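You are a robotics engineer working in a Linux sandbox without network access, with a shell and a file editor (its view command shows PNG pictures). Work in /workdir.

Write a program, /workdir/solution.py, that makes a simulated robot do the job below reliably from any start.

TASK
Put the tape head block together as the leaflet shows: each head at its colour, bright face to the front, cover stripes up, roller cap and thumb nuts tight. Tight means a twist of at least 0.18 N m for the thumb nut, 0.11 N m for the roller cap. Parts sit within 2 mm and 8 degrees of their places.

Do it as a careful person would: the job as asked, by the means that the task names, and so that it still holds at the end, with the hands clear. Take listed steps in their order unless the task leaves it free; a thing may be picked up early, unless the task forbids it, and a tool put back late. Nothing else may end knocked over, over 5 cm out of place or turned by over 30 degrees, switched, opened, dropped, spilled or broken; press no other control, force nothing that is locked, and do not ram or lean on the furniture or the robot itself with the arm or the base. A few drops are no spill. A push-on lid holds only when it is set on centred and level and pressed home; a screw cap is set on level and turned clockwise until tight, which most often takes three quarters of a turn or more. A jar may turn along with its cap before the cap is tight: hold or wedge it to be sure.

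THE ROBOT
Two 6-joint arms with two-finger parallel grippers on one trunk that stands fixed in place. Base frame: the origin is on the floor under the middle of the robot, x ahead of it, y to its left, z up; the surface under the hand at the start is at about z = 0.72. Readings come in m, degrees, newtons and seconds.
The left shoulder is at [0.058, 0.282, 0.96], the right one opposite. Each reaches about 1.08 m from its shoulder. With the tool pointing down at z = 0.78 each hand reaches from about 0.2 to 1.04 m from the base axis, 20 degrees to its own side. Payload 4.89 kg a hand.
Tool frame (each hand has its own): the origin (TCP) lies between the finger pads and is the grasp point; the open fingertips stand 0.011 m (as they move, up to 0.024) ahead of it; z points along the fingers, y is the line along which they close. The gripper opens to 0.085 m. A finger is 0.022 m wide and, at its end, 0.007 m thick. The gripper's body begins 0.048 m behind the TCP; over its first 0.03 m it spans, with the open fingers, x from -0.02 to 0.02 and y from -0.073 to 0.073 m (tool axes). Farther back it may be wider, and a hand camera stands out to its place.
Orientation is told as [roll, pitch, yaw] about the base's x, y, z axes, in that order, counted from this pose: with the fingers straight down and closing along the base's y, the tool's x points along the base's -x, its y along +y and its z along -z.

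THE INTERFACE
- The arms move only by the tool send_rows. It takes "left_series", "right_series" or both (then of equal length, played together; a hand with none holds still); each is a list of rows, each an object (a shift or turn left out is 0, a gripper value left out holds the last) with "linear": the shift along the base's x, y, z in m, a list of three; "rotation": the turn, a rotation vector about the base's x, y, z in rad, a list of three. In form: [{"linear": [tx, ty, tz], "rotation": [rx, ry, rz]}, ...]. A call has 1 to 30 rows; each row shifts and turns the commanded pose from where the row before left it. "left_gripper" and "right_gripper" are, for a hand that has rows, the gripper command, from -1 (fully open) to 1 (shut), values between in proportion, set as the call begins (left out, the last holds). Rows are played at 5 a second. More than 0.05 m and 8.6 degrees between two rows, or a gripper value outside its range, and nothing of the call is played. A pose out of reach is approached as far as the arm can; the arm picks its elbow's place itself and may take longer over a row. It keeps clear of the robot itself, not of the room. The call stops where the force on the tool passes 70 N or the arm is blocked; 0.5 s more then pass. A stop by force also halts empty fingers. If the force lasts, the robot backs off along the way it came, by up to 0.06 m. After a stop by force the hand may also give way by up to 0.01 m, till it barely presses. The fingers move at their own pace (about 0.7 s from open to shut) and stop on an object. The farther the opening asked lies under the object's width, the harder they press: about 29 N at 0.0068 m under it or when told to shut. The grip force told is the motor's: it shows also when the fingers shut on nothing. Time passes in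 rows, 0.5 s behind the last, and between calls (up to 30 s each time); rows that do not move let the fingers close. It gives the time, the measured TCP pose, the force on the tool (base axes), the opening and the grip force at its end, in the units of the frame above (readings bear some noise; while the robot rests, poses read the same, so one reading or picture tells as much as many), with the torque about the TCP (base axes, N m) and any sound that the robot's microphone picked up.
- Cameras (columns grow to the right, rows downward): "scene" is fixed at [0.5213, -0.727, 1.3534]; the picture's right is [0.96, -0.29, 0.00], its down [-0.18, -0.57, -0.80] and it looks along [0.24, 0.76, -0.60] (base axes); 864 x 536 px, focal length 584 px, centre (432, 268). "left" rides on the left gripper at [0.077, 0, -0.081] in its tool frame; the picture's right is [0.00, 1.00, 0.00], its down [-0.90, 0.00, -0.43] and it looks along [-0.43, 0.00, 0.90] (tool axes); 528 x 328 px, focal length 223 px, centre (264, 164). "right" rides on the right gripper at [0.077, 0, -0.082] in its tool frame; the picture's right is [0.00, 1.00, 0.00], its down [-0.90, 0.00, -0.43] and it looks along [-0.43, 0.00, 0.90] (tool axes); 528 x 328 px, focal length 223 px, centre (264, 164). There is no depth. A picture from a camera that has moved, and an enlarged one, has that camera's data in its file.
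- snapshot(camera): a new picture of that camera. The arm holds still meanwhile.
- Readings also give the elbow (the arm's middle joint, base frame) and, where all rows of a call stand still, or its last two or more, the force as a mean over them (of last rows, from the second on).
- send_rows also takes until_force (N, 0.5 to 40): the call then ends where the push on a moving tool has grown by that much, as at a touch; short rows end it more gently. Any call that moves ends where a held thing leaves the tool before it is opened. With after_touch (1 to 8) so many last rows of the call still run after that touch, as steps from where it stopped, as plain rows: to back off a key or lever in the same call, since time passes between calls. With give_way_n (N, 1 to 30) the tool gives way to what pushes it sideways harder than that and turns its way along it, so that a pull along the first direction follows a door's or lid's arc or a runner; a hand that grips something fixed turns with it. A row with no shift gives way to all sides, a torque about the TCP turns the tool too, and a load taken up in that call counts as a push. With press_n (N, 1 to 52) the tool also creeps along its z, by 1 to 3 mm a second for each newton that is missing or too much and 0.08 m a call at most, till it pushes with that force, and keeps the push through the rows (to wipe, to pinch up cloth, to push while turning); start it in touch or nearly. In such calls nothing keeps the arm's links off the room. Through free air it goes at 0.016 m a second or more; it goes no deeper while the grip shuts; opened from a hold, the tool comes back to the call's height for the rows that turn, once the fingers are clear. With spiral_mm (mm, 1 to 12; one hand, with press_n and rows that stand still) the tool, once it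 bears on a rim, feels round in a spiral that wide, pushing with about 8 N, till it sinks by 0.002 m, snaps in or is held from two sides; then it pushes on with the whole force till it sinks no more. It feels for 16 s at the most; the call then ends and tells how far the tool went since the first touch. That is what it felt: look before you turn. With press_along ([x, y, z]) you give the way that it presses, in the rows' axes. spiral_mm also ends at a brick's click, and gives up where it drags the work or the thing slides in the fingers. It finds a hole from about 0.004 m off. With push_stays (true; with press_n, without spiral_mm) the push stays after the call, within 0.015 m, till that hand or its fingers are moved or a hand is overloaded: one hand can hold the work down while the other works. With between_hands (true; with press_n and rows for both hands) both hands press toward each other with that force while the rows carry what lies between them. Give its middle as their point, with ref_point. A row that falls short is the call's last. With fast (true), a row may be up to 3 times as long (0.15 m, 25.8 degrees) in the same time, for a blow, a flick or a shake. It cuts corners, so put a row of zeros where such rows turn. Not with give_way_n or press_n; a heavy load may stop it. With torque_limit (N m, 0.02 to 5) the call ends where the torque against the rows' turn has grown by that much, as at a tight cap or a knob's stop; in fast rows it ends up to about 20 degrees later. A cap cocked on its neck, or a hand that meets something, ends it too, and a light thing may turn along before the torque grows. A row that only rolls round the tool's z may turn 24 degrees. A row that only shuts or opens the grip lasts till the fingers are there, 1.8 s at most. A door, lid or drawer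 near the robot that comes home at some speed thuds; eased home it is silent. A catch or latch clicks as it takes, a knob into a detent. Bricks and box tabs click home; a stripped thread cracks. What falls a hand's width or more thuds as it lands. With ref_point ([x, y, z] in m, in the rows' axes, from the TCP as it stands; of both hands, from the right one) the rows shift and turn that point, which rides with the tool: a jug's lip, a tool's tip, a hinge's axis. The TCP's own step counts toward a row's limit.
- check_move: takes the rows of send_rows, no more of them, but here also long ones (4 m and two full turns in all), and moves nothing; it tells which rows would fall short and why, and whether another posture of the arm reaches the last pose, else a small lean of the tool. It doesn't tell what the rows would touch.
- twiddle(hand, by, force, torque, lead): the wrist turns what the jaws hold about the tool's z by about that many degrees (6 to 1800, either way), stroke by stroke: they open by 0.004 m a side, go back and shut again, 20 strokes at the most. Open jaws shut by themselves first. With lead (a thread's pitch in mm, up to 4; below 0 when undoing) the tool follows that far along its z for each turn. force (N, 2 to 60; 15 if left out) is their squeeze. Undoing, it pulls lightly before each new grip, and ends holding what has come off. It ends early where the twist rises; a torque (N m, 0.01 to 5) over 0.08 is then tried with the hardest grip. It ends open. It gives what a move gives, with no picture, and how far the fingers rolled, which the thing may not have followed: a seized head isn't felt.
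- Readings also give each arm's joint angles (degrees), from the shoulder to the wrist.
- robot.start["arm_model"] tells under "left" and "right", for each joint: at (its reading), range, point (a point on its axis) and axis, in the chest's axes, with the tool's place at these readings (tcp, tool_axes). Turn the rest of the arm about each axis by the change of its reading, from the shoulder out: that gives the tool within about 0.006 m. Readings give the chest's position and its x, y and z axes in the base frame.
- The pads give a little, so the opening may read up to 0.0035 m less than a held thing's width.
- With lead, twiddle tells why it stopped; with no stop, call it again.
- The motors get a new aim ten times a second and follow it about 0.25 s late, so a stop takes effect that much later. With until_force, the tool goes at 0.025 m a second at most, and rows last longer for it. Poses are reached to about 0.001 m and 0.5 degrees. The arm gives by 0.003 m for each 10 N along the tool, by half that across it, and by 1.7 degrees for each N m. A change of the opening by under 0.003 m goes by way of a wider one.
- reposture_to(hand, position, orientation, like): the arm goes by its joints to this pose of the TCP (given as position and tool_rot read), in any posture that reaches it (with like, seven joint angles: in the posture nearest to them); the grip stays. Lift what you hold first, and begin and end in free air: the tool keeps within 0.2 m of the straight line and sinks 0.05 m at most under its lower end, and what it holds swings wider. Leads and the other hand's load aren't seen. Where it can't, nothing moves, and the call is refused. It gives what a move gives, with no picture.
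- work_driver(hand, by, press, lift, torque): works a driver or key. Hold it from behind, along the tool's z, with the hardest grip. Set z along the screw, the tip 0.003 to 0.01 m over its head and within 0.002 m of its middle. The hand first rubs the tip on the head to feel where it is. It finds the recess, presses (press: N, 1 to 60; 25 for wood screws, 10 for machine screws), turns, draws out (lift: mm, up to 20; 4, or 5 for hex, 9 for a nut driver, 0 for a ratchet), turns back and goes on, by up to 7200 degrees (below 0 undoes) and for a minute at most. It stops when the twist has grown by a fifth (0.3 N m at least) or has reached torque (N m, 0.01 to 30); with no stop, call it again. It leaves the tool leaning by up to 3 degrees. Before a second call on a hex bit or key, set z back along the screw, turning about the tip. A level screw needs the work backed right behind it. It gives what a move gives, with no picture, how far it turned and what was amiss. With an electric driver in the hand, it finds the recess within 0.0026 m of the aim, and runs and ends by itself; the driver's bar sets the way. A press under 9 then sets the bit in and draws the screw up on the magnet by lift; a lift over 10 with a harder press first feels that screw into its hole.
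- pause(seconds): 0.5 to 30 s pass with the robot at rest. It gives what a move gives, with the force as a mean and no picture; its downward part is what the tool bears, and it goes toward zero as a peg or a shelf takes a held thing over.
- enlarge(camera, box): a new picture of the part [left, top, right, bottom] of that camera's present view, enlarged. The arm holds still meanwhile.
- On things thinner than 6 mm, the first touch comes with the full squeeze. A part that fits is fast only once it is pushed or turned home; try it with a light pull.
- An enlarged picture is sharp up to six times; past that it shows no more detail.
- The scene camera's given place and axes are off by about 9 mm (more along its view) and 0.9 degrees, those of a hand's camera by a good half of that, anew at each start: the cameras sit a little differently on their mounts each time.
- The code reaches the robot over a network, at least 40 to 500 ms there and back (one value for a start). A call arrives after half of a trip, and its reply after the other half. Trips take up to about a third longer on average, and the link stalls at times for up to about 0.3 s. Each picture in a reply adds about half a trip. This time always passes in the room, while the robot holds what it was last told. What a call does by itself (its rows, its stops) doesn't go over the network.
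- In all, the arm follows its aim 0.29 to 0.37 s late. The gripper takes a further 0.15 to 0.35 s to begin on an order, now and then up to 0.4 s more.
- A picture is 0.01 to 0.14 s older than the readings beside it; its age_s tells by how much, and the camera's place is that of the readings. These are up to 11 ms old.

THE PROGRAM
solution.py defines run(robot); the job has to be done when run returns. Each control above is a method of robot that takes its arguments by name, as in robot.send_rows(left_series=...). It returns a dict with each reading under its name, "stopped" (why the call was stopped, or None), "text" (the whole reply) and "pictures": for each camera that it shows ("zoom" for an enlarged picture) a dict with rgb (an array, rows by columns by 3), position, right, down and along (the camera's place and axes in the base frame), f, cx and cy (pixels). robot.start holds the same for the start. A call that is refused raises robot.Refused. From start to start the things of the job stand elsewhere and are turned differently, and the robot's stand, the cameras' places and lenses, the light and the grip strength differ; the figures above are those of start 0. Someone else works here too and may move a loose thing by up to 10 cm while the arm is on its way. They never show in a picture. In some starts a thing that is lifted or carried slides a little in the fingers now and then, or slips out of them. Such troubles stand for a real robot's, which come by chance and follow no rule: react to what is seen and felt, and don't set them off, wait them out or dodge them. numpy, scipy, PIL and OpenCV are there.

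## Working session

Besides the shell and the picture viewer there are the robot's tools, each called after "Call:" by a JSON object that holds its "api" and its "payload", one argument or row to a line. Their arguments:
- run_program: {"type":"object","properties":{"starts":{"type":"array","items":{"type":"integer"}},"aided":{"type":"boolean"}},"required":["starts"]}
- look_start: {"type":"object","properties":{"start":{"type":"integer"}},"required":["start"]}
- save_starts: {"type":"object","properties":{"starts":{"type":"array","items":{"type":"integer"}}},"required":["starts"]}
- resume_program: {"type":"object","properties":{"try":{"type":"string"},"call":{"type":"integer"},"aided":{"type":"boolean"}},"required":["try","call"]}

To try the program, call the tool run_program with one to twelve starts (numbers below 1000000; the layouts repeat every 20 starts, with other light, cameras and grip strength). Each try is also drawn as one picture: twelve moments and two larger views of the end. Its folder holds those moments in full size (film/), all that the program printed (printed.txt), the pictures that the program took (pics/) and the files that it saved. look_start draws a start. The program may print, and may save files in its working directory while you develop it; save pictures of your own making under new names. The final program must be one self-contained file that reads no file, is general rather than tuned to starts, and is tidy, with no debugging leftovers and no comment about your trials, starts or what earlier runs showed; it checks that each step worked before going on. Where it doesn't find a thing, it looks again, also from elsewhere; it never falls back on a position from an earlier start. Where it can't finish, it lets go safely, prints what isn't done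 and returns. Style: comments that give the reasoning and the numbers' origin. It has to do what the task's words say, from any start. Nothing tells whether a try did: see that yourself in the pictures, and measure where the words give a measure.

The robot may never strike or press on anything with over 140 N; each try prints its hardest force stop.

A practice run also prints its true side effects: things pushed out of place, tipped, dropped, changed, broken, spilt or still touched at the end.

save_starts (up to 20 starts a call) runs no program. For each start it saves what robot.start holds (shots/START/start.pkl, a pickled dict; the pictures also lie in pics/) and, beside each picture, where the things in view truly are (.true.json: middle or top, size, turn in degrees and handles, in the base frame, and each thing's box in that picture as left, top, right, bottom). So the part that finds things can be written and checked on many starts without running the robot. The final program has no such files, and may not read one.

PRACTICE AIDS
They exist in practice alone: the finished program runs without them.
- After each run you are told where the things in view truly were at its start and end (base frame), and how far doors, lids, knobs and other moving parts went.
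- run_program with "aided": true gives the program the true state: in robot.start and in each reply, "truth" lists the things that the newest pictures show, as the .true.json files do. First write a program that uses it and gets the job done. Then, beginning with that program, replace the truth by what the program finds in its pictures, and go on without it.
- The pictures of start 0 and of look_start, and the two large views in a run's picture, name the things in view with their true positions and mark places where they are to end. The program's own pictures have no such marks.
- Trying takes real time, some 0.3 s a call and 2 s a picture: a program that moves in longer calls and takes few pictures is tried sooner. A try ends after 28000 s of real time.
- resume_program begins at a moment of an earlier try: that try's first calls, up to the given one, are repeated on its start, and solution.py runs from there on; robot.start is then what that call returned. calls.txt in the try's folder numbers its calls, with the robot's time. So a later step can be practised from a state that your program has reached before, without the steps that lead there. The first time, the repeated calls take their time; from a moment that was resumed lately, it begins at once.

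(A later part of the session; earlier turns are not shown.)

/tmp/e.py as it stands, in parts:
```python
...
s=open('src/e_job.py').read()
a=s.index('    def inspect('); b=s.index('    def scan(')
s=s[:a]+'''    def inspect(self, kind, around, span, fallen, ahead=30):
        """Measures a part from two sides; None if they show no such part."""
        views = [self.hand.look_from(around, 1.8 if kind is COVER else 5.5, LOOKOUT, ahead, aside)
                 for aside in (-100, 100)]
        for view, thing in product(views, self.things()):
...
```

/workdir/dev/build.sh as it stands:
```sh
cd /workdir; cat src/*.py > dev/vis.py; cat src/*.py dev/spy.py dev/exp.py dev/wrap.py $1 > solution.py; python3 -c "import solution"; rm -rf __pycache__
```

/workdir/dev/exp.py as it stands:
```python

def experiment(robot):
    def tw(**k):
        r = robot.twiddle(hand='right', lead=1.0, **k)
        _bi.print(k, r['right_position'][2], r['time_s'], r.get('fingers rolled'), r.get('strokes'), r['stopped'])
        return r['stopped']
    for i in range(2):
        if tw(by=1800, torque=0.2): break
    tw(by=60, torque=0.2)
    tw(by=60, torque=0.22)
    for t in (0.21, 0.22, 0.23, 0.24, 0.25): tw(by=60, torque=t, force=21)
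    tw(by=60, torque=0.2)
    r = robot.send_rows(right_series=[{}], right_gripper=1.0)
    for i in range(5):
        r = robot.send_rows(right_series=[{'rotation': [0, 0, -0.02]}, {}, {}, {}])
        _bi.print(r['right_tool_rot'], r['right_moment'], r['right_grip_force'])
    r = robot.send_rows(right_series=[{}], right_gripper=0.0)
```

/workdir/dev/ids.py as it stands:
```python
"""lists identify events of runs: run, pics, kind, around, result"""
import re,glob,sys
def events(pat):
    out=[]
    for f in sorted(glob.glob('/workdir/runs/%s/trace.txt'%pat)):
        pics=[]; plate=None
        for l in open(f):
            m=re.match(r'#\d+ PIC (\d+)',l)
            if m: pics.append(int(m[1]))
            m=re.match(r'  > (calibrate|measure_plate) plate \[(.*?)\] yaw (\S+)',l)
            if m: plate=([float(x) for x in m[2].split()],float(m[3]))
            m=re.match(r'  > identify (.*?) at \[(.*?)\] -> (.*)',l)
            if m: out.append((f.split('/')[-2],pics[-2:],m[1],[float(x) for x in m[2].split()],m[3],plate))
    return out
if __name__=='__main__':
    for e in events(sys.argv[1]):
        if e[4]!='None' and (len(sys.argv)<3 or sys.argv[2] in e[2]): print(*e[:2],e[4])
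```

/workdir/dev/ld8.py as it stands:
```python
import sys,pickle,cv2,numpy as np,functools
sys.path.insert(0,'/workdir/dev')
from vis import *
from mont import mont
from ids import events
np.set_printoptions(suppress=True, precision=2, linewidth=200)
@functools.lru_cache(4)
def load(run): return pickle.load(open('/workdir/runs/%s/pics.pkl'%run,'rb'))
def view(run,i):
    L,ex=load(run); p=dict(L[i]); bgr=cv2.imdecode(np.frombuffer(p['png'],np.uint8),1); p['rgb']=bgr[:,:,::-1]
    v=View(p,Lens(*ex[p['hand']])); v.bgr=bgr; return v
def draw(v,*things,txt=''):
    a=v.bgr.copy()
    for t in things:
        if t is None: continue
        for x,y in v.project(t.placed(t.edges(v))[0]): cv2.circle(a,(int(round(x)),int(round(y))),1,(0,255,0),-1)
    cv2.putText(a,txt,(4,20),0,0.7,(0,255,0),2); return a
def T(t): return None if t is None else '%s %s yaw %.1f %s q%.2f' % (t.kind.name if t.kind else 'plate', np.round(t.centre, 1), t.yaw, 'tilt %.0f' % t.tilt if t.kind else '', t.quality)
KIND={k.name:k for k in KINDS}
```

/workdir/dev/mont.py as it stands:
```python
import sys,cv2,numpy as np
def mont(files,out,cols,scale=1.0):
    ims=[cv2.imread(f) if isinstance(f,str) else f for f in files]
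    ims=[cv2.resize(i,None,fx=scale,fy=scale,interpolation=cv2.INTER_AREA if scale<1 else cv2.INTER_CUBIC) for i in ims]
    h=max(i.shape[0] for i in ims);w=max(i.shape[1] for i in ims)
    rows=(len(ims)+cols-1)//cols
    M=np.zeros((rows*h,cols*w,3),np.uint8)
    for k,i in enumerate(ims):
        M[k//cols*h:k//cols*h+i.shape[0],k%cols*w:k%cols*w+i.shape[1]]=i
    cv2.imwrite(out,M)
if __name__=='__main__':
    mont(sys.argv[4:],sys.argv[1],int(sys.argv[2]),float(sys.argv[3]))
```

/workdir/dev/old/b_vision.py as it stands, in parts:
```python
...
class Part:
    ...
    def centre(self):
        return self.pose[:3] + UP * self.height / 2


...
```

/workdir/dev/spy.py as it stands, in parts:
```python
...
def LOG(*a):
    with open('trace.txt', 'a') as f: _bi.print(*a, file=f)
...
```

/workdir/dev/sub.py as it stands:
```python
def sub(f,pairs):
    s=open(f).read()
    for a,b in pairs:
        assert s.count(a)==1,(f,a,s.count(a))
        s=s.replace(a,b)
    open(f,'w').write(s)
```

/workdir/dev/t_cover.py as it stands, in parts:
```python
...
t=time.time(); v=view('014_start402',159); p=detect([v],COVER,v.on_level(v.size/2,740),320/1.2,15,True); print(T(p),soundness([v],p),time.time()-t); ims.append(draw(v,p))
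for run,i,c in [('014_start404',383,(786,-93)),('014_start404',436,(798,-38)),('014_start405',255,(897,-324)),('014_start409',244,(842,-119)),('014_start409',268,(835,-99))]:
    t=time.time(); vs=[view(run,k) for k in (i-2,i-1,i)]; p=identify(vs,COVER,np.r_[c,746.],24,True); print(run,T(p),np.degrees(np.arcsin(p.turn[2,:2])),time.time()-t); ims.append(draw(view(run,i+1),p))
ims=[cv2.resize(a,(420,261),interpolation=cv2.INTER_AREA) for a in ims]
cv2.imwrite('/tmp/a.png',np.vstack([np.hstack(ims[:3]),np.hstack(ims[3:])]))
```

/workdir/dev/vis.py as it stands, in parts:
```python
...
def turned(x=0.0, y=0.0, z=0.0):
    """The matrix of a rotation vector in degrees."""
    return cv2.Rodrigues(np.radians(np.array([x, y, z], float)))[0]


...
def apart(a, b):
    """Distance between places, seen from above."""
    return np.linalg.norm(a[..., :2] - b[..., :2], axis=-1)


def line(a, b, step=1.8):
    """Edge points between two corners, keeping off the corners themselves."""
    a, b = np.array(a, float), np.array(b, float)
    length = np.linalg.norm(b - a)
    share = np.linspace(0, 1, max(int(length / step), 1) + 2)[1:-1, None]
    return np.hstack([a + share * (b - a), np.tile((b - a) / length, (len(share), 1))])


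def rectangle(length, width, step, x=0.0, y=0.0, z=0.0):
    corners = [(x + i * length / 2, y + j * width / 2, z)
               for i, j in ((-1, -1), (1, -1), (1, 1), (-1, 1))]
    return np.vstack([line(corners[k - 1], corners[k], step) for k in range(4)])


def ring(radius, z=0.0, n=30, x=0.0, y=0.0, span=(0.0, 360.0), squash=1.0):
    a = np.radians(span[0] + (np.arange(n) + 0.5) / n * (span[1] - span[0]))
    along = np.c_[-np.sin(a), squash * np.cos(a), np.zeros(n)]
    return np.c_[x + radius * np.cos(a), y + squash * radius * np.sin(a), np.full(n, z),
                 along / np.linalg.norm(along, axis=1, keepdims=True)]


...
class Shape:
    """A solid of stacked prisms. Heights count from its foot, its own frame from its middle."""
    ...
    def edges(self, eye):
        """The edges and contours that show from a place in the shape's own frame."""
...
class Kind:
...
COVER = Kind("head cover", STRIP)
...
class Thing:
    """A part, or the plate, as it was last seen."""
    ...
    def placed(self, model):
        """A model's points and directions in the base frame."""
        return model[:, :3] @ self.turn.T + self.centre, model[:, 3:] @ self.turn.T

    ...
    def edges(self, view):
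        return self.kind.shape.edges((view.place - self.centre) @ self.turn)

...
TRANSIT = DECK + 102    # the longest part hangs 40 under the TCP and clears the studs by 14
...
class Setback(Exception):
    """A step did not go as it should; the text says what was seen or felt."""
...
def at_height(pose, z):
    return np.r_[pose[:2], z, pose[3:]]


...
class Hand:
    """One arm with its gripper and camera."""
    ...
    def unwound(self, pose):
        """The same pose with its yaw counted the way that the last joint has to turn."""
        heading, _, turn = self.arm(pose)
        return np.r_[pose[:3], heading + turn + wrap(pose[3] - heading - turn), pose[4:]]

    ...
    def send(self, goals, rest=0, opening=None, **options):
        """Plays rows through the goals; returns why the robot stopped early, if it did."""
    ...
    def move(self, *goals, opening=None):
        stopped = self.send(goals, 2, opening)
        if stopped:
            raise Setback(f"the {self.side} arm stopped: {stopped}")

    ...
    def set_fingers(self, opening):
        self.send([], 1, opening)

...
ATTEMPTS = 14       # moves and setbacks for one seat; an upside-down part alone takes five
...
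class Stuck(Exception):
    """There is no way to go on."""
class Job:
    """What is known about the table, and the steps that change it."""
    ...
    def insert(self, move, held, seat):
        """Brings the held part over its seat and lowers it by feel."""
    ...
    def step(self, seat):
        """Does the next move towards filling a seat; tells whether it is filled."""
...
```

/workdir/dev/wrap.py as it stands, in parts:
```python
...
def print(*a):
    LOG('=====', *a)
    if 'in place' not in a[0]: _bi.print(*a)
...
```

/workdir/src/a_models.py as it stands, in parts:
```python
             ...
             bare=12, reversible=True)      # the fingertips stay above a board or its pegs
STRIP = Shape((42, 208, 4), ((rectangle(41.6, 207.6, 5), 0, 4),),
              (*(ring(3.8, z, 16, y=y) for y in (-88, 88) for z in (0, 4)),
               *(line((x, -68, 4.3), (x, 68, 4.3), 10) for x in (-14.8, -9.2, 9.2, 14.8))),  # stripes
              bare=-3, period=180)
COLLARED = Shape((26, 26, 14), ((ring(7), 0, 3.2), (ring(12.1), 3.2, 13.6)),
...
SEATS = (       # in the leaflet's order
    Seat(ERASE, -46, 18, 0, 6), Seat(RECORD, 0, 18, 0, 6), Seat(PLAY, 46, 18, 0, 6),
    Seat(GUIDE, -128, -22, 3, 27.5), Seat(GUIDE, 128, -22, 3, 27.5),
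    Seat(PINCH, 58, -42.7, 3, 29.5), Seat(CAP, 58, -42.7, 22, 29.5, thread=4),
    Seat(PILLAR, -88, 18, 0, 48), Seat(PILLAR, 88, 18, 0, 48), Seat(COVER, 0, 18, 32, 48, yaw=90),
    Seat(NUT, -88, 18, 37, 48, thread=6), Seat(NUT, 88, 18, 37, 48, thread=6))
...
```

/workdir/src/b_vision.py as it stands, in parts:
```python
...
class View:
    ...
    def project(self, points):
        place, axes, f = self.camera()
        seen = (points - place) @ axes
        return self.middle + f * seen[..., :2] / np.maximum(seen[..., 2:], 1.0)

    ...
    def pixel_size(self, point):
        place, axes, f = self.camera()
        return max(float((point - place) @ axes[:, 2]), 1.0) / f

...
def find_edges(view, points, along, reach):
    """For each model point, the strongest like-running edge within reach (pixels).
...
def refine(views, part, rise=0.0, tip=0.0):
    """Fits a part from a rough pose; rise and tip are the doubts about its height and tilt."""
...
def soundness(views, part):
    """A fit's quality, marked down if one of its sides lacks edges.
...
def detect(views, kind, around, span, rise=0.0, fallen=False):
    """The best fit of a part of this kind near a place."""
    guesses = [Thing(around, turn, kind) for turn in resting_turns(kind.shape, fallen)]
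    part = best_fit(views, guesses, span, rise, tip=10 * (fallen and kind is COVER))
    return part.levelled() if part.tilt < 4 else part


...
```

```bash
cd /workdir && cat > /tmp/t.py <<'E'
import sys,time; sys.path.insert(0,'/workdir/dev')
from ld8 import *
ims=[]
for run,idx,c in [('013_start308',(33,34),(930,-357,744)),('014_start404',(37,38,39),(894,-210,744)),('013_start304',(131,132),(580,-1,722)),('013_start304',(237,238),(756,71,782))]:
    vs=[view(run,k) for k in idx]; p=detect(vs,COVER,np.array(c,float),6,4); print(run,T(p),'%.2f'%soundness(vs,p))
    for v in vs:
        e=p.edges(v); P,A=p.placed(e); px=v.pixel_size(p.centre); edge,n,f=find_edges(v,P,A,2.5); d=((edge-v.project(P))*n).sum(1)*np.sign((n*(edge-v.project(p.centre))).sum(1))
        g={'L+t':(e[:,0]>20)&(e[:,2]>0),'L+b':(e[:,0]>20)&(e[:,2]<0),'L-t':(e[:,0]<-20)&(e[:,2]>0),'L-b':(e[:,0]<-20)&(e[:,2]<0),'St':(abs(e[:,1])>103)&(e[:,2]>0),'Sb':(abs(e[:,1])>103)&(e[:,2]<0),'H':(abs(e[:,0])<4)&(abs(e[:,1])<95),'so':np.isclose(abs(e[:,0]),14.8),'si':np.isclose(abs(e[:,0]),9.2)}
        print('  px%.2f'%px,' '.join('%s:%d/%.0f%%/%.1f'%(k,m.sum(),100*(f&(abs(d)<1))[m].mean(),np.median(d[m&f]) if (m&f).any() else 9) for k,m in g.items() if m.any()))
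    v=vs[0]; q=v.project(p.centre+p.turn@[0,75,2]).astype(int); a=cv2.resize(v.bgr[q[1]-40:q[1]+40,q[0]-60:q[0]+60],None,fx=5,fy=5,interpolation=cv2.INTER_CUBIC)
    for x,y in (v.project(p.placed(p.edges(v))[0])-q+[60.5,40.5])*5: cv2.circle(a,(int(x),int(y)),1,(0,255,0),-1)
    ims.append(a)
cv2.imwrite('/tmp/a.png',np.vstack([np.hstack(ims[:2]),np.hstack(ims[2:])]))
E
python3 /tmp/t.py
```

```text
013_start308 head cover [ 929.9 -357.4  743.6] yaw 175.4 tilt 0 q0.62 0.62
  px0.88 L+t:41/63%/0.9 L+b:41/90%/0.0 L-t:41/80%/0.6 St:16/100%/0.1 Sb:8/100%/0.2 H:32/72%/-0.0 so:26/50%/0.7 si:26/50%/-0.6
  px0.89 L+t:41/22%/1.6 L+b:41/85%/0.5 L-t:41/63%/0.7 St:16/100%/0.3 H:32/97%/-0.1 so:26/81%/0.7 si:26/100%/-0.6
014_start404 head cover [ 893.8 -210.1  744.3] yaw -0.2 tilt 0 q0.64 0.64
  px0.89 L+t:41/93%/-0.1 L-t:41/59%/0.9 L-b:41/73%/0.5 St:16/100%/0.6 Sb:8/100%/0.3 H:32/84%/0.3 so:26/96%/0.4 si:26/92%/-0.5
  px0.89 L+t:41/76%/0.1 L-t:41/73%/0.1 L-b:41/27%/1.0 St:16/100%/0.2 H:32/91%/-0.1 so:26/54%/0.7 si:26/62%/-0.5
  px1.04 L+t:41/95%/-0.0 L-t:41/95%/-0.2 L-b:41/12%/-1.9 St:16/100%/0.1 H:32/100%/0.1 so:26/88%/0.9 si:26/88%/-0.8
013_start304 head cover [579.8  -0.8 723.3] yaw 0.1 tilt 0 q0.90 0.90
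  px0.92 L+t:41/100%/0.2 L-t:41/100%/0.6 L-b:41/100%/0.3 St:16/100%/0.0 Sb:8/100%/0.3 H:32/69%/-0.0 so:26/100%/0.3 si:26/100%/-0.4
  px0.92 L+t:41/100%/0.4 L-t:41/100%/0.2 L-b:41/100%/-0.1 St:16/100%/-0.2 Sb:8/100%/0.2 H:32/94%/0.0 so:26/100%/0.5 si:26/96%/-0.3
013_start304 head cover [756.5  70.9 783.6] yaw 50.3 tilt 0 q0.86 0.86
  px0.78 L+t:41/100%/0.0 L-t:41/34%/1.4 L-b:41/90%/0.2 St:16/100%/-0.2 H:32/66%/-0.4 so:26/100%/0.1 si:26/100%/-0.1
  px0.78 L+t:42/100%/0.6 L+b:42/100%/0.1 L-t:41/85%/0.2 St:16/100%/0.0 Sb:8/100%/0.2 H:32/62%/0.3 so:26/100%/0.1 si:26/100%/-0.1
```

View /tmp/a.png

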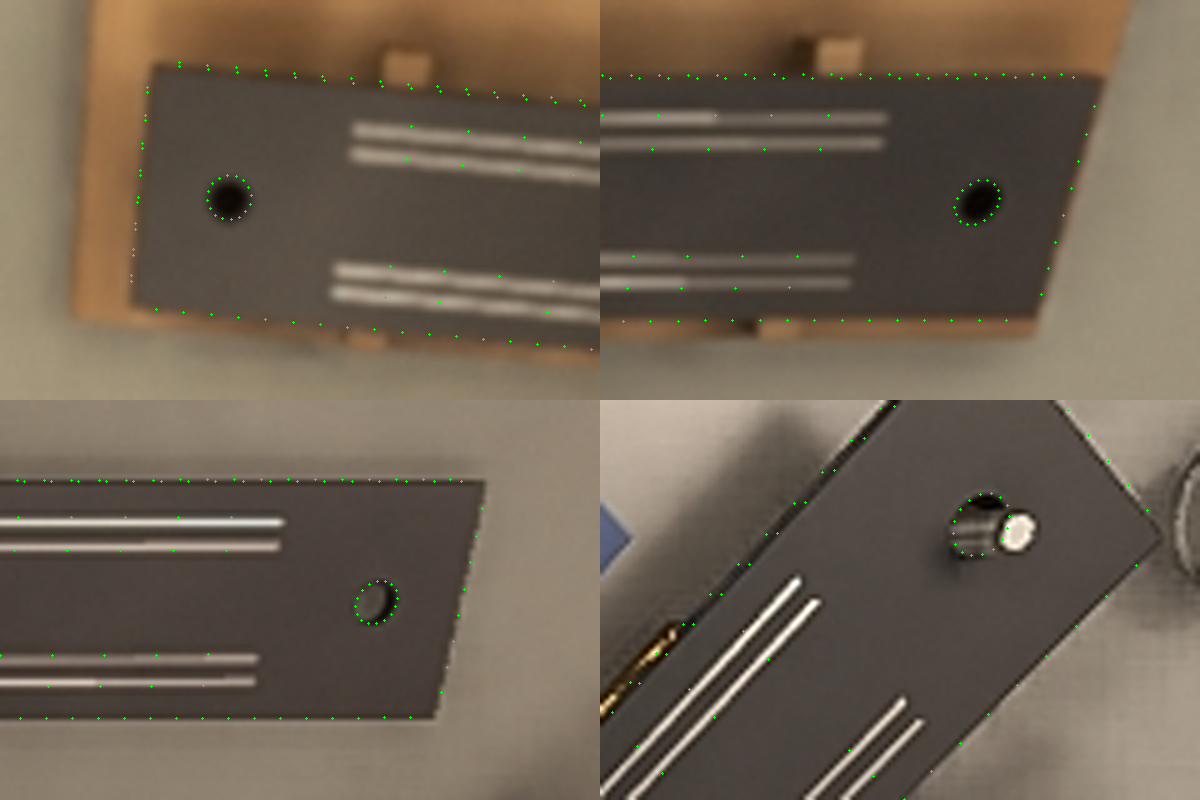

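```bash
cd /workdir && cat > /tmp/t.py <<'E'
import sys,re; sys.path.insert(0,'/workdir/dev')
from ld8 import *
E=[]
for e in events('01[234]_*'):
    m=re.match(r'head cover \[(.*?)\] yaw (\S+) tilt 0',e[4])
    if m and not (E and E[-1][0]==e[0] and apart(E[-1][2],np.array(m[1].split(),float))<20):
        idx=list(e[1])+[e[1][0]-1]*e[0].startswith('014'); E.append((e[0],[view(e[0],i) for i in idx],np.array(m[1].split(),float),float(m[2])))
print(len(E))
for W,Ln,so,si in [(41.6,207.6,14.8,9.2),(42,208,14.8,9.2),(42,208,15.1,8.9),(42.3,208,15.1,8.9),(42,208,15.25,8.75)]:
    S=Shape((42,208,4),((rectangle(W,Ln,5),0,4),),(*(ring(3.8,z,16,y=y) for y in (-88,88) for z in (0,4)),*(line((x,-68,4.3),(x,68,4.3),10) for x in (-so,-si,si,so))),bare=-3,period=180)
    K=Kind('c',S); R=[refine(vs,Thing(c,turned(z=y),K),4) for _,vs,c,y in E]; q=np.array([soundness(e[1],r) for e,r in zip(E,R)])
    dz=np.array([min((r.centre[2]-z for z in (722,744,782)),key=abs) for r in R]); dz=dz[abs(dz)<4]
    print(W,Ln,so,si,np.percentile(q,[0,5,25,50]),'dz %.2f +-%.2f'%(dz.mean(),dz.std()))
E
python3 /tmp/t.py
```

```text
68
41.6 207.6 14.8 9.2 [0.61 0.62 0.71 0.8 ] dz 0.89 +-0.44
42 208 14.8 9.2 [0.62 0.65 0.71 0.8 ] dz 0.53 +-0.48
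42 208 15.1 8.9 [0.65 0.69 0.75 0.81] dz 0.55 +-0.46
42.3 208 15.1 8.9 [0.68 0.72 0.78 0.82] dz 0.38 +-0.45
42 208 15.25 8.75 [0.64 0.68 0.74 0.8 ] dz 0.53 +-0.44
```

```bash
cd /workdir && cat > /tmp/p.py <<'E'
import sys; sys.path.insert(0,'dev')
from sub import sub
sub('src/a_models.py',[('rectangle(41.6, 207.6, 5)','rectangle(42.3, 208.2, 5)'),
('''               *(line((x, -68, 4.3), (x, 68, 4.3), 10) for x in (-14.8, -9.2, 9.2, 14.8))),  # stripes
''','''               *(line((x, -68, 4.3), (x, 68, 4.3), 10) for x in (-15.1, -8.9, 8.9, 15.1))),
'''),
('''              bare=-3, period=180)''','''              bare=-3, period=180)          # its marks are the two holes and the stripes''')])
E
python3 /tmp/p.py; cat > dev/fault2.py <<'E'


# ---- development only: lets go of the cover several times in mid-carry --------------------
_plan = {}; _arm = []
_travel = Hand.travel
def _t(s, goal, opening=None):
    if s.load and _arm and _plan.get(_arm[0]) and apart(goal, s.pose) > 60:
        f, aim = _plan[_arm[0]].pop()
        if aim is not None:
            _travel(s, at_height(aim, TRANSIT))
        start, end = (at_height(p, max(p[2], TRANSIT)) for p in (s.aim, s.unwound(goal)))
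        s.move(start, start + f * (end - start))
        w, s.load = s.load.width, None
        s.send([start + min(f + 0.3, 1.1) * (end - start)], 0, w + 4)
        s.set_fingers(0)
        raise Setback("INJECTED drop")
    _travel(s, goal, opening)
Hand.travel = _t
_insert = Job.insert; _first = {}
def _ins(s, move, held, seat):
    n = SEATS.index(seat); _arm[:] = [n]
    hand, pose = _first.setdefault(n, (s.hand, s.hand.aim.copy()))
    if _plan.get(n) and hand is s.hand: _plan[n][-1] = (_plan[n][-1][0], pose)
    try: _insert(s, move, held, seat)
    finally: _arm.clear()
Job.insert = _ins
def _fill(s, seat):
    if seat.thread: return
    left = ATTEMPTS
    while left:
        left -= 1
        try:
            if s.step(seat):
                s.done.append(seat); print(f"{seat.kind.name}: in place"); return
        except Setback as e:
            LOG('=====', f"{seat.kind.name}: {e}")
            if 'INJ' in str(e): left = ATTEMPTS
    raise Stuck('attempts')
Job.fill = _fill
_run2 = run
def run(robot):
    rng = np.random.default_rng(int(np.asarray(robot.start['pictures']['left']['rgb']).sum()))
    _plan[9] = [(rng.uniform(0.0, 1), None) for _ in range(5)]
    _plan[int(rng.choice([0, 1, 2, 3, 4, 5, 7, 8]))] = [(rng.uniform(0.0, 1), None) for _ in range(2)]
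    _run2(robot)
E
sh dev/build.sh dev/fault2.py
```

```text
(no output)
```

Call:
{"api": "run_program", "payload": {
  "starts": [504,502,505,509,507,516],
  "aided": true
}}

```text
start 504: the program crashed; ended at 72 s after 33 calls; force stops 0; side effects: none; picture: runs/015_start504/film.png
truly, at the start (base frame, m): head plate middle [0.769, 0.084, 0.758], turned 140.0 degrees; erase head middle [0.866, 0.339, 0.743], turned -89.0 degrees; record head middle [0.864, 0.479, 0.743], turned -89.0 degrees; playback head middle [0.865, 0.409, 0.743], turned -89.0 degrees; guide roller middle [0.799, 0.465, 0.741], turned -123.0 degrees; spacer pillar middle [0.945, -0.196, 0.736], turned -133.0 degrees; guide roller middle [0.79, 0.413, 0.741], turned -89.0 degrees; spacer pillar middle [0.724, -0.316, 0.736], turned 65.0 degrees; pinch roller middle [0.791, 0.34, 0.739], turned -89.0 degrees; head cover middle [0.894, -0.21, 0.744], turned -90.0 degrees; thumb nut middle [0.786, -0.184, 0.737], turned -47.0 degrees; thumb nut middle [0.78, -0.24, 0.737], turned -90.0 degrees; roller cap middle [0.833, -0.28, 0.737], turned -90.0 degrees; head parts board middle [0.825, 0.409, 0.725], turned -89.0 degrees; head parts board middle [0.838, -0.21, 0.731], turned -90.0 degrees; yellow jack plug middle [0.958, 0.439, 0.727], turned 180.0 degrees
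truly, at the end (base frame, m): head plate middle [0.769, 0.084, 0.758], turned 140.0 degrees; erase head middle [0.866, 0.339, 0.743], turned -89.0 degrees; record head middle [0.864, 0.479, 0.743], turned -89.0 degrees; playback head middle [0.865, 0.409, 0.743], turned -89.0 degrees; guide roller middle [0.799, 0.465, 0.741], turned -123.0 degrees; spacer pillar middle [0.945, -0.196, 0.736], turned -133.0 degrees; guide roller middle [0.79, 0.413, 0.741], turned -89.0 degrees; spacer pillar middle [0.724, -0.316, 0.736], turned 65.0 degrees; pinch roller middle [0.791, 0.34, 0.739], turned -89.0 degrees; head cover middle [0.894, -0.21, 0.744], turned -90.0 degrees; thumb nut middle [0.786, -0.184, 0.737], turned -47.0 degrees; thumb nut middle [0.78, -0.24, 0.737], turned -90.0 degrees; roller cap middle [0.833, -0.28, 0.737], turned -90.0 degrees; head parts board middle [0.838, -0.21, 0.731], turned -90.0 degrees
Traceback (most recent call last):
  File "solution.py", line 1532, in run
    _run2(robot)
    ~~~~~^^^^^^^
  File "solution.py", line 1485, in run
    try: _run(robot)
         ~~~~^^^^^^^
  File "solution.py", line 1390, in run
    phase()
    ~~~~~^^
  File "solution.py", line 1370, in assemble
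    self.hunt([seat.kind for seat in seats], np.array([770, y, TABLE]), fallen=False)
    ~~~~~~~~~^^^^^^^^^^^^^^^^^^^^^^^^^^^^^^^^^^^^^^^^^^^^^^^^^^^^^^^^^^^^^^^^^^^^^^^^
  File "solution.py", line 1194, in hunt
    for sighting, view in self.scan(tiles, sought, known, fallen)[:4 + 4 * len(sought)]:
                          ~~~~~~~~~^^^^^^^^^^^^^^^^^^^^^^^^^^^^^^
  File "solution.py", line 1457, in g
    r = f(*a, **k); LOG('  >', name, after(r, *a)); return r
  File "solution.py", line 1163, in scan
    fits = [detect([view], kind, point, 320 / zoom, 15, fallen) for kind in sought]
            ~~~~~~^^^^^^^^^^^^^^^^^^^^^^^^^^^^^^^^^^^^^^^^^^^^^
  File "solution.py", line 545, in detect
    part = best_fit(views, guesses, span, rise, tip=10 * (fallen and kind is COVER))
TypeError: best_fit() got an unexpected keyword argument 'tip'

start 502: the program crashed; ended at 68 s after 33 calls; force stops 0; side effects: none; picture: runs/015_start502/film.png
truly, at the start (base frame, m): head plate middle [0.689, 0.131, 0.758], turned -90.0 degrees; erase head middle [0.804, 0.395, 0.743], turned 100.0 degrees; record head middle [0.821, 0.523, 0.743], turned -91.0 degrees; playback head middle [0.82, 0.453, 0.743], turned -91.0 degrees; guide roller middle [0.745, 0.524, 0.741], turned -91.0 degrees; spacer pillar middle [0.78, -0.313, 0.736], turned -116.0 degrees; guide roller middle [0.745, 0.459, 0.741], turned -91.0 degrees; spacer pillar middle [0.916, -0.056, 0.736], turned -55.0 degrees; pinch roller middle [0.744, 0.386, 0.739], turned -91.0 degrees; head cover middle [0.827, -0.166, 0.744], turned -92.0 degrees; thumb nut middle [0.696, -0.128, 0.737], turned -128.0 degrees; thumb nut middle [0.697, -0.208, 0.737], turned 74.0 degrees; roller cap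 middle [0.764, -0.233, 0.737], turned -92.0 degrees; head parts board middle [0.771, -0.164, 0.731], turned -92.0 degrees
truly, at the end (base frame, m): head plate middle [0.689, 0.131, 0.758], turned -90.0 degrees; erase head middle [0.804, 0.395, 0.743], turned 100.0 degrees; record head middle [0.821, 0.523, 0.743], turned -91.0 degrees; playback head middle [0.82, 0.453, 0.743], turned -91.0 degrees; guide roller middle [0.745, 0.524, 0.741], turned -91.0 degrees; spacer pillar middle [0.78, -0.313, 0.736], turned -116.0 degrees; guide roller middle [0.745, 0.459, 0.741], turned -91.0 degrees; spacer pillar middle [0.916, -0.056, 0.736], turned -55.0 degrees; pinch roller middle [0.744, 0.386, 0.739], turned -91.0 degrees; head cover middle [0.827, -0.166, 0.744], turned -92.0 degrees; thumb nut middle [0.696, -0.128, 0.737], turned -128.0 degrees; thumb nut middle [0.697, -0.208, 0.737], turned 74.0 degrees; roller cap middle [0.764, -0.233, 0.737], turned -92.0 degrees; head parts board middle [0.771, -0.164, 0.731], turned -92.0 degrees; head parts board middle [0.78, 0.453, 0.725], turned -91.0 degrees; teal band t-shirt middle [1.074, -0.26, 0.755], its own corners (two of the hem, then the upper outer ends) [[0.993, -0.256, 0.722], [1.069, -0.238, 0.721], [1.09, -0.359, 0.721], [1.013, -0.187, 0.723]], the middle of its top edge [1.166, -0.313, 0.722], 17% lying open
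Traceback (most recent call last):
  File "solution.py", line 1532, in run
    _run2(robot)
    ~~~~~^^^^^^^
  File "solution.py", line 1485, in run
    try: _run(robot)
         ~~~~^^^^^^^
  File "solution.py", line 1390, in run
    phase()
    ~~~~~^^
  File "solution.py", line 1370, in assemble
    self.hunt([seat.kind for seat in seats], np.array([770, y, TABLE]), fallen=False)
    ~~~~~~~~~^^^^^^^^^^^^^^^^^^^^^^^^^^^^^^^^^^^^^^^^^^^^^^^^^^^^^^^^^^^^^^^^^^^^^^^^
  File "solution.py", line 1194, in hunt
    for sighting, view in self.scan(tiles, sought, known, fallen)[:4 + 4 * len(sought)]:
                          ~~~~~~~~~^^^^^^^^^^^^^^^^^^^^^^^^^^^^^^
  File "solution.py", line 1457, in g
    r = f(*a, **k); LOG('  >', name, after(r, *a)); return r
  File "solution.py", line 1163, in scan
    fits = [detect([view], kind, point, 320 / zoom, 15, fallen) for kind in sought]
            ~~~~~~^^^^^^^^^^^^^^^^^^^^^^^^^^^^^^^^^^^^^^^^^^^^^
  File "solution.py", line 545, in detect
    part = best_fit(views, guesses, span, rise, tip=10 * (fallen and kind is COVER))
TypeError: best_fit() got an unexpected keyword argument 'tip'

start 505: the program crashed; ended at 68 s after 33 calls; force stops 0; side effects: none; picture: runs/015_start505/film.png
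truly, at the start (base frame, m): head plate middle [0.766, -0.113, 0.758], turned 11.0 degrees; erase head middle [0.91, 0.163, 0.743], turned -96.0 degrees; record head middle [0.91, 0.306, 0.743], turned 85.0 degrees; playback head middle [0.909, 0.246, 0.743], turned 176.0 degrees; guide roller middle [0.864, 0.323, 0.741], turned -161.0 degrees; spacer pillar middle [1.008, -0.413, 0.736], turned -147.0 degrees; guide roller middle [0.843, 0.246, 0.741], turned -96.0 degrees; spacer pillar middle [0.841, -0.504, 0.728], turned -3.0 degrees; pinch roller middle [0.836, 0.173, 0.739], turned -96.0 degrees; head cover middle [0.924, -0.363, 0.744], turned -90.0 degrees; thumb nut middle [0.811, -0.303, 0.737], turned 150.0 degrees; thumb nut middle [0.814, -0.409, 0.737], turned -94.0 degrees; roller cap middle [0.863, -0.433, 0.737], turned -90.0 degrees; head parts board middle [0.868, -0.363, 0.731], turned -90.0 degrees; head parts board middle [0.877, 0.237, 0.725], turned -96.0 degrees
truly, at the end (base frame, m): head plate middle [0.766, -0.113, 0.758], turned 11.0 degrees; erase head middle [0.91, 0.163, 0.743], turned -96.0 degrees; record head middle [0.91, 0.306, 0.743], turned 85.0 degrees; playback head middle [0.909, 0.246, 0.743], turned 176.0 degrees; guide roller middle [0.864, 0.323, 0.741], turned -161.0 degrees; spacer pillar middle [1.008, -0.413, 0.736], turned -147.0 degrees; guide roller middle [0.843, 0.246, 0.741], turned -96.0 degrees; spacer pillar middle [0.841, -0.504, 0.728], turned -3.0 degrees; pinch roller middle [0.836, 0.173, 0.739], turned -96.0 degrees; head cover middle [0.924, -0.363, 0.744], turned -90.0 degrees; thumb nut middle [0.811, -0.303, 0.737], turned 150.0 degrees; thumb nut middle [0.814, -0.409, 0.737], turned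 -94.0 degrees; roller cap middle [0.863, -0.433, 0.737], turned -90.0 degrees; head parts board middle [0.868, -0.363, 0.731], turned -90.0 degrees
Traceback (most recent call last):
  File "solution.py", line 1532, in run
    _run2(robot)
    ~~~~~^^^^^^^
  File "solution.py", line 1485, in run
    try: _run(robot)
         ~~~~^^^^^^^
  File "solution.py", line 1390, in run
    phase()
    ~~~~~^^
  File "solution.py", line 1370, in assemble
    self.hunt([seat.kind for seat in seats], np.array([770, y, TABLE]), fallen=False)
    ~~~~~~~~~^^^^^^^^^^^^^^^^^^^^^^^^^^^^^^^^^^^^^^^^^^^^^^^^^^^^^^^^^^^^^^^^^^^^^^^^
  File "solution.py", line 1194, in hunt
    for sighting, view in self.scan(tiles, sought, known, fallen)[:4 + 4 * len(sought)]:
                          ~~~~~~~~~^^^^^^^^^^^^^^^^^^^^^^^^^^^^^^
  File "solution.py", line 1457, in g
    r = f(*a, **k); LOG('  >', name, after(r, *a)); return r
  File "solution.py", line 1163, in scan
    fits = [detect([view], kind, point, 320 / zoom, 15, fallen) for kind in sought]
            ~~~~~~^^^^^^^^^^^^^^^^^^^^^^^^^^^^^^^^^^^^^^^^^^^^^
  File "solution.py", line 545, in detect
    part = best_fit(views, guesses, span, rise, tip=10 * (fallen and kind is COVER))
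TypeError: best_fit() got an unexpected keyword argument 'tip'

start 509: the program crashed; ended at 80 s after 33 calls; force stops 0; side effects: none; picture: runs/015_start509/film.png
truly, at the start (base frame, m): head plate middle [0.777, 0.087, 0.758], turned -156.0 degrees; erase head middle [0.798, 0.312, 0.743], turned -103.0 degrees; record head middle [0.83, 0.449, 0.743], turned -103.0 degrees; playback head middle [0.814, 0.381, 0.743], turned -103.0 degrees; guide roller middle [0.757, 0.466, 0.741], turned -103.0 degrees; spacer pillar middle [0.671, -0.111, 0.736], turned 32.0 degrees; guide roller middle [0.746, 0.417, 0.741], turned 65.0 degrees; spacer pillar middle [0.803, -0.378, 0.736], turned 95.0 degrees; pinch roller middle [0.712, 0.351, 0.739], turned 134.0 degrees; head cover middle [0.844, -0.21, 0.744], turned -90.0 degrees; thumb nut middle [0.73, -0.17, 0.737], turned -90.0 degrees; thumb nut middle [0.73, -0.24, 0.737], turned -90.0 degrees; roller cap middle [0.775, -0.279, 0.737], turned 77.0 degrees; head parts board middle [0.775, 0.39, 0.725], turned -103.0 degrees; yellow jack plug middle [0.908, 0.439, 0.727], turned 180.0 degrees; yellow jack plug middle [0.943, 0.439, 0.727], turned 180.0 degrees
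truly, at the end (base frame, m): head plate middle [0.777, 0.087, 0.758], turned -156.0 degrees; erase head middle [0.798, 0.312, 0.743], turned -103.0 degrees; record head middle [0.83, 0.449, 0.743], turned -103.0 degrees; playback head middle [0.814, 0.381, 0.743], turned -103.0 degrees; guide roller middle [0.757, 0.466, 0.741], turned -103.0 degrees; spacer pillar middle [0.671, -0.111, 0.736], turned 32.0 degrees; guide roller middle [0.746, 0.417, 0.741], turned 65.0 degrees; spacer pillar middle [0.803, -0.378, 0.736], turned 95.0 degrees; pinch roller middle [0.712, 0.351, 0.739], turned 134.0 degrees; head cover middle [0.844, -0.21, 0.744], turned -90.0 degrees; thumb nut middle [0.73, -0.17, 0.737], turned -90.0 degrees; thumb nut middle [0.73, -0.24, 0.737], turned -90.0 degrees; roller cap middle [0.775, -0.279, 0.737], turned 77.0 degrees; head parts board middle [0.788, -0.21, 0.731], turned -90.0 degrees; head parts board middle [0.775, 0.39, 0.725], turned -103.0 degrees; teal band t-shirt middle [1.074, -0.31, 0.755], its own corners (two of the hem, then the upper outer ends) [[0.993, -0.306, 0.722], [1.069, -0.288, 0.721], [1.09, -0.409, 0.721], [1.013, -0.237, 0.723]], the middle of its top edge [1.165, -0.363, 0.722], 17% lying open
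Traceback (most recent call last):
  File "solution.py", line 1532, in run
    _run2(robot)
    ~~~~~^^^^^^^
  File "solution.py", line 1485, in run
    try: _run(robot)
         ~~~~^^^^^^^
  File "solution.py", line 1390, in run
    phase()
    ~~~~~^^
  File "solution.py", line 1370, in assemble
    self.hunt([seat.kind for seat in seats], np.array([770, y, TABLE]), fallen=False)
    ~~~~~~~~~^^^^^^^^^^^^^^^^^^^^^^^^^^^^^^^^^^^^^^^^^^^^^^^^^^^^^^^^^^^^^^^^^^^^^^^^
  File "solution.py", line 1194, in hunt
    for sighting, view in self.scan(tiles, sought, known, fallen)[:4 + 4 * len(sought)]:
                          ~~~~~~~~~^^^^^^^^^^^^^^^^^^^^^^^^^^^^^^
  File "solution.py", line 1457, in g
    r = f(*a, **k); LOG('  >', name, after(r, *a)); return r
  File "solution.py", line 1163, in scan
    fits = [detect([view], kind, point, 320 / zoom, 15, fallen) for kind in sought]
            ~~~~~~^^^^^^^^^^^^^^^^^^^^^^^^^^^^^^^^^^^^^^^^^^^^^
  File "solution.py", line 545, in detect
    part = best_fit(views, guesses, span, rise, tip=10 * (fallen and kind is COVER))
TypeError: best_fit() got an unexpected keyword argument 'tip'

start 507: the program crashed; ended at 66 s after 33 calls; force stops 0; side effects: none; picture: runs/015_start507/film.png
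truly, at the start (base frame, m): head plate middle [0.721, 0.076, 0.758], turned -177.0 degrees; erase head middle [0.785, 0.235, 0.743], turned -86.0 degrees; record head middle [0.775, 0.375, 0.743], turned -86.0 degrees; playback head middle [0.768, 0.306, 0.743], turned 142.0 degrees; guide roller middle [0.7, 0.369, 0.741], turned -86.0 degrees; spacer pillar middle [0.602, -0.063, 0.736], turned 60.0 degrees; guide roller middle [0.705, 0.304, 0.741], turned -86.0 degrees; spacer pillar middle [0.702, -0.239, 0.746], turned -99.0 degrees; pinch roller middle [0.71, 0.232, 0.739], turned -86.0 degrees; head cover middle [0.771, -0.326, 0.744], turned -91.0 degrees; thumb nut middle [0.658, -0.283, 0.737], turned -91.0 degrees; thumb nut middle [0.657, -0.353, 0.737], turned -91.0 degrees; roller cap middle [0.693, -0.393, 0.737], turned -94.0 degrees; head parts board middle [0.74, 0.302, 0.725], turned -86.0 degrees; head parts board middle [0.715, -0.325, 0.731], turned -91.0 degrees; yellow jack plug middle [0.858, 0.34, 0.727], turned -180.0 degrees
truly, at the end (base frame, m): head plate middle [0.721, 0.076, 0.758], turned -177.0 degrees; erase head middle [0.785, 0.235, 0.743], turned -86.0 degrees; record head middle [0.775, 0.375, 0.743], turned -86.0 degrees; playback head middle [0.768, 0.306, 0.743], turned 142.0 degrees; guide roller middle [0.7, 0.369, 0.741], turned -86.0 degrees; spacer pillar middle [0.602, -0.063, 0.736], turned 60.0 degrees; guide roller middle [0.705, 0.304, 0.741], turned -86.0 degrees; spacer pillar middle [0.702, -0.239, 0.746], turned -99.0 degrees; pinch roller middle [0.71, 0.232, 0.739], turned -86.0 degrees; head cover middle [0.771, -0.326, 0.744], turned -91.0 degrees; thumb nut middle [0.658, -0.283, 0.737],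 turned -91.0 degrees; thumb nut middle [0.657, -0.353, 0.737], turned -91.0 degrees; roller cap middle [0.693, -0.393, 0.737], turned -94.0 degrees; head parts board middle [0.715, -0.325, 0.731], turned -91.0 degrees; teal band t-shirt middle [1.024, -0.41, 0.755], its own corners (two of the hem, then the upper outer ends) [[0.943, -0.405, 0.722], [1.019, -0.387, 0.721], [1.04, -0.508, 0.721], [0.963, -0.337, 0.723]], the middle of its top edge [1.116, -0.463, 0.722], 17% lying open; head parts board middle [0.74, 0.302, 0.725], turned -86.0 degrees
Traceback (most recent call last):
  File "solution.py", line 1532, in run
    _run2(robot)
    ~~~~~^^^^^^^
  File "solution.py", line 1485, in run
    try: _run(robot)
         ~~~~^^^^^^^
  File "solution.py", line 1390, in run
    phase()
    ~~~~~^^
  File "solution.py", line 1370, in assemble
    self.hunt([seat.kind for seat in seats], np.array([770, y, TABLE]), fallen=False)
    ~~~~~~~~~^^^^^^^^^^^^^^^^^^^^^^^^^^^^^^^^^^^^^^^^^^^^^^^^^^^^^^^^^^^^^^^^^^^^^^^^
  File "solution.py", line 1194, in hunt
    for sighting, view in self.scan(tiles, sought, known, fallen)[:4 + 4 * len(sought)]:
                          ~~~~~~~~~^^^^^^^^^^^^^^^^^^^^^^^^^^^^^^
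  File "solution.py", line 1457, in g
    r = f(*a, **k); LOG('  >', name, after(r, *a)); return r
  File "solution.py", line 1163, in scan
    fits = [detect([view], kind, point, 320 / zoom, 15, fallen) for kind in sought]
            ~~~~~~^^^^^^^^^^^^^^^^^^^^^^^^^^^^^^^^^^^^^^^^^^^^^
  File "solution.py", line 545, in detect
    part = best_fit(views, guesses, span, rise, tip=10 * (fallen and kind is COVER))
TypeError: best_fit() got an unexpected keyword argument 'tip'

start 516: the program crashed; ended at 70 s after 33 calls; force stops 0; side effects: none; picture: runs/015_start516/film.png
truly, at the start (base frame, m): head plate middle [0.745, -0.014, 0.758], turned -76.0 degrees; erase head middle [0.773, 0.215, 0.743], turned -94.0 degrees; record head middle [0.782, 0.355, 0.743], turned -94.0 degrees; playback head middle [0.777, 0.285, 0.743], turned -94.0 degrees; guide roller middle [0.707, 0.36, 0.741], turned -94.0 degrees; spacer pillar middle [0.626, -0.425, 0.728], turned -93.0 degrees; guide roller middle [0.69, 0.29, 0.741], turned 26.0 degrees; spacer pillar middle [0.618, -0.057, 0.736], turned -72.0 degrees; pinch roller middle [0.705, 0.209, 0.739], turned -44.0 degrees; head cover middle [0.791, -0.325, 0.744], turned -93.0 degrees; thumb nut middle [0.679, -0.279, 0.737], turned -93.0 degrees; thumb nut middle [0.676, -0.349, 0.737], turned -93.0 degrees; roller cap middle [0.727, -0.392, 0.737], turned -93.0 degrees; head parts board middle [0.735, -0.322, 0.731], turned -93.0 degrees; head parts board middle [0.737, 0.288, 0.725], turned -94.0 degrees; yellow jack plug middle [0.858, 0.34, 0.727], turned -180.0 degrees
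truly, at the end (base frame, m): head plate middle [0.745, -0.014, 0.758], turned -76.0 degrees; erase head middle [0.773, 0.215, 0.743], turned -94.0 degrees; record head middle [0.782, 0.355, 0.743], turned -94.0 degrees; playback head middle [0.777, 0.285, 0.743], turned -94.0 degrees; guide roller middle [0.707, 0.36, 0.741], turned -94.0 degrees; spacer pillar middle [0.626, -0.425, 0.728], turned -93.0 degrees; guide roller middle [0.69, 0.29, 0.741], turned 26.0 degrees; spacer pillar middle [0.618, -0.057, 0.736], turned -72.0 degrees; pinch roller middle [0.705, 0.209, 0.739], turned -44.0 degrees; head cover middle [0.791, -0.325, 0.744], turned -93.0 degrees; thumb nut middle [0.679, -0.279, 0.737], turned -93.0 degrees; thumb nut middle [0.676, -0.349, 0.737], turned -93.0 degrees; roller cap middle [0.727, -0.392, 0.737], turned -93.0 degrees; head parts board middle [0.735, -0.322, 0.731], turned -93.0 degrees; teal band t-shirt middle [1.024, -0.41, 0.755], its own corners (two of the hem, then the upper outer ends) [[0.943, -0.405, 0.722], [1.019, -0.387, 0.721], [1.04, -0.508, 0.721], [0.963, -0.337, 0.723]], the middle of its top edge [1.116, -0.463, 0.722], 17% lying open; head parts board middle [0.737, 0.288, 0.725], turned -94.0 degrees
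Traceback (most recent call last):
  File "solution.py", line 1532, in run
    _run2(robot)
    ~~~~~^^^^^^^
  File "solution.py", line 1485, in run
    try: _run(robot)
         ~~~~^^^^^^^
  File "solution.py", line 1390, in run
    phase()
    ~~~~~^^
  File "solution.py", line 1370, in assemble
    self.hunt([seat.kind for seat in seats], np.array([770, y, TABLE]), fallen=False)
    ~~~~~~~~~^^^^^^^^^^^^^^^^^^^^^^^^^^^^^^^^^^^^^^^^^^^^^^^^^^^^^^^^^^^^^^^^^^^^^^^^
  File "solution.py", line 1194, in hunt
    for sighting, view in self.scan(tiles, sought, known, fallen)[:4 + 4 * len(sought)]:
                          ~~~~~~~~~^^^^^^^^^^^^^^^^^^^^^^^^^^^^^^
  File "solution.py", line 1457, in g
    r = f(*a, **k); LOG('  >', name, after(r, *a)); return r
  File "solution.py", line 1163, in scan
    fits = [detect([view], kind, point, 320 / zoom, 15, fallen) for kind in sought]
            ~~~~~~^^^^^^^^^^^^^^^^^^^^^^^^^^^^^^^^^^^^^^^^^^^^^
  File "solution.py", line 545, in detect
    part = best_fit(views, guesses, span, rise, tip=10 * (fallen and kind is COVER))
TypeError: best_fit() got an unexpected keyword argument 'tip'
```

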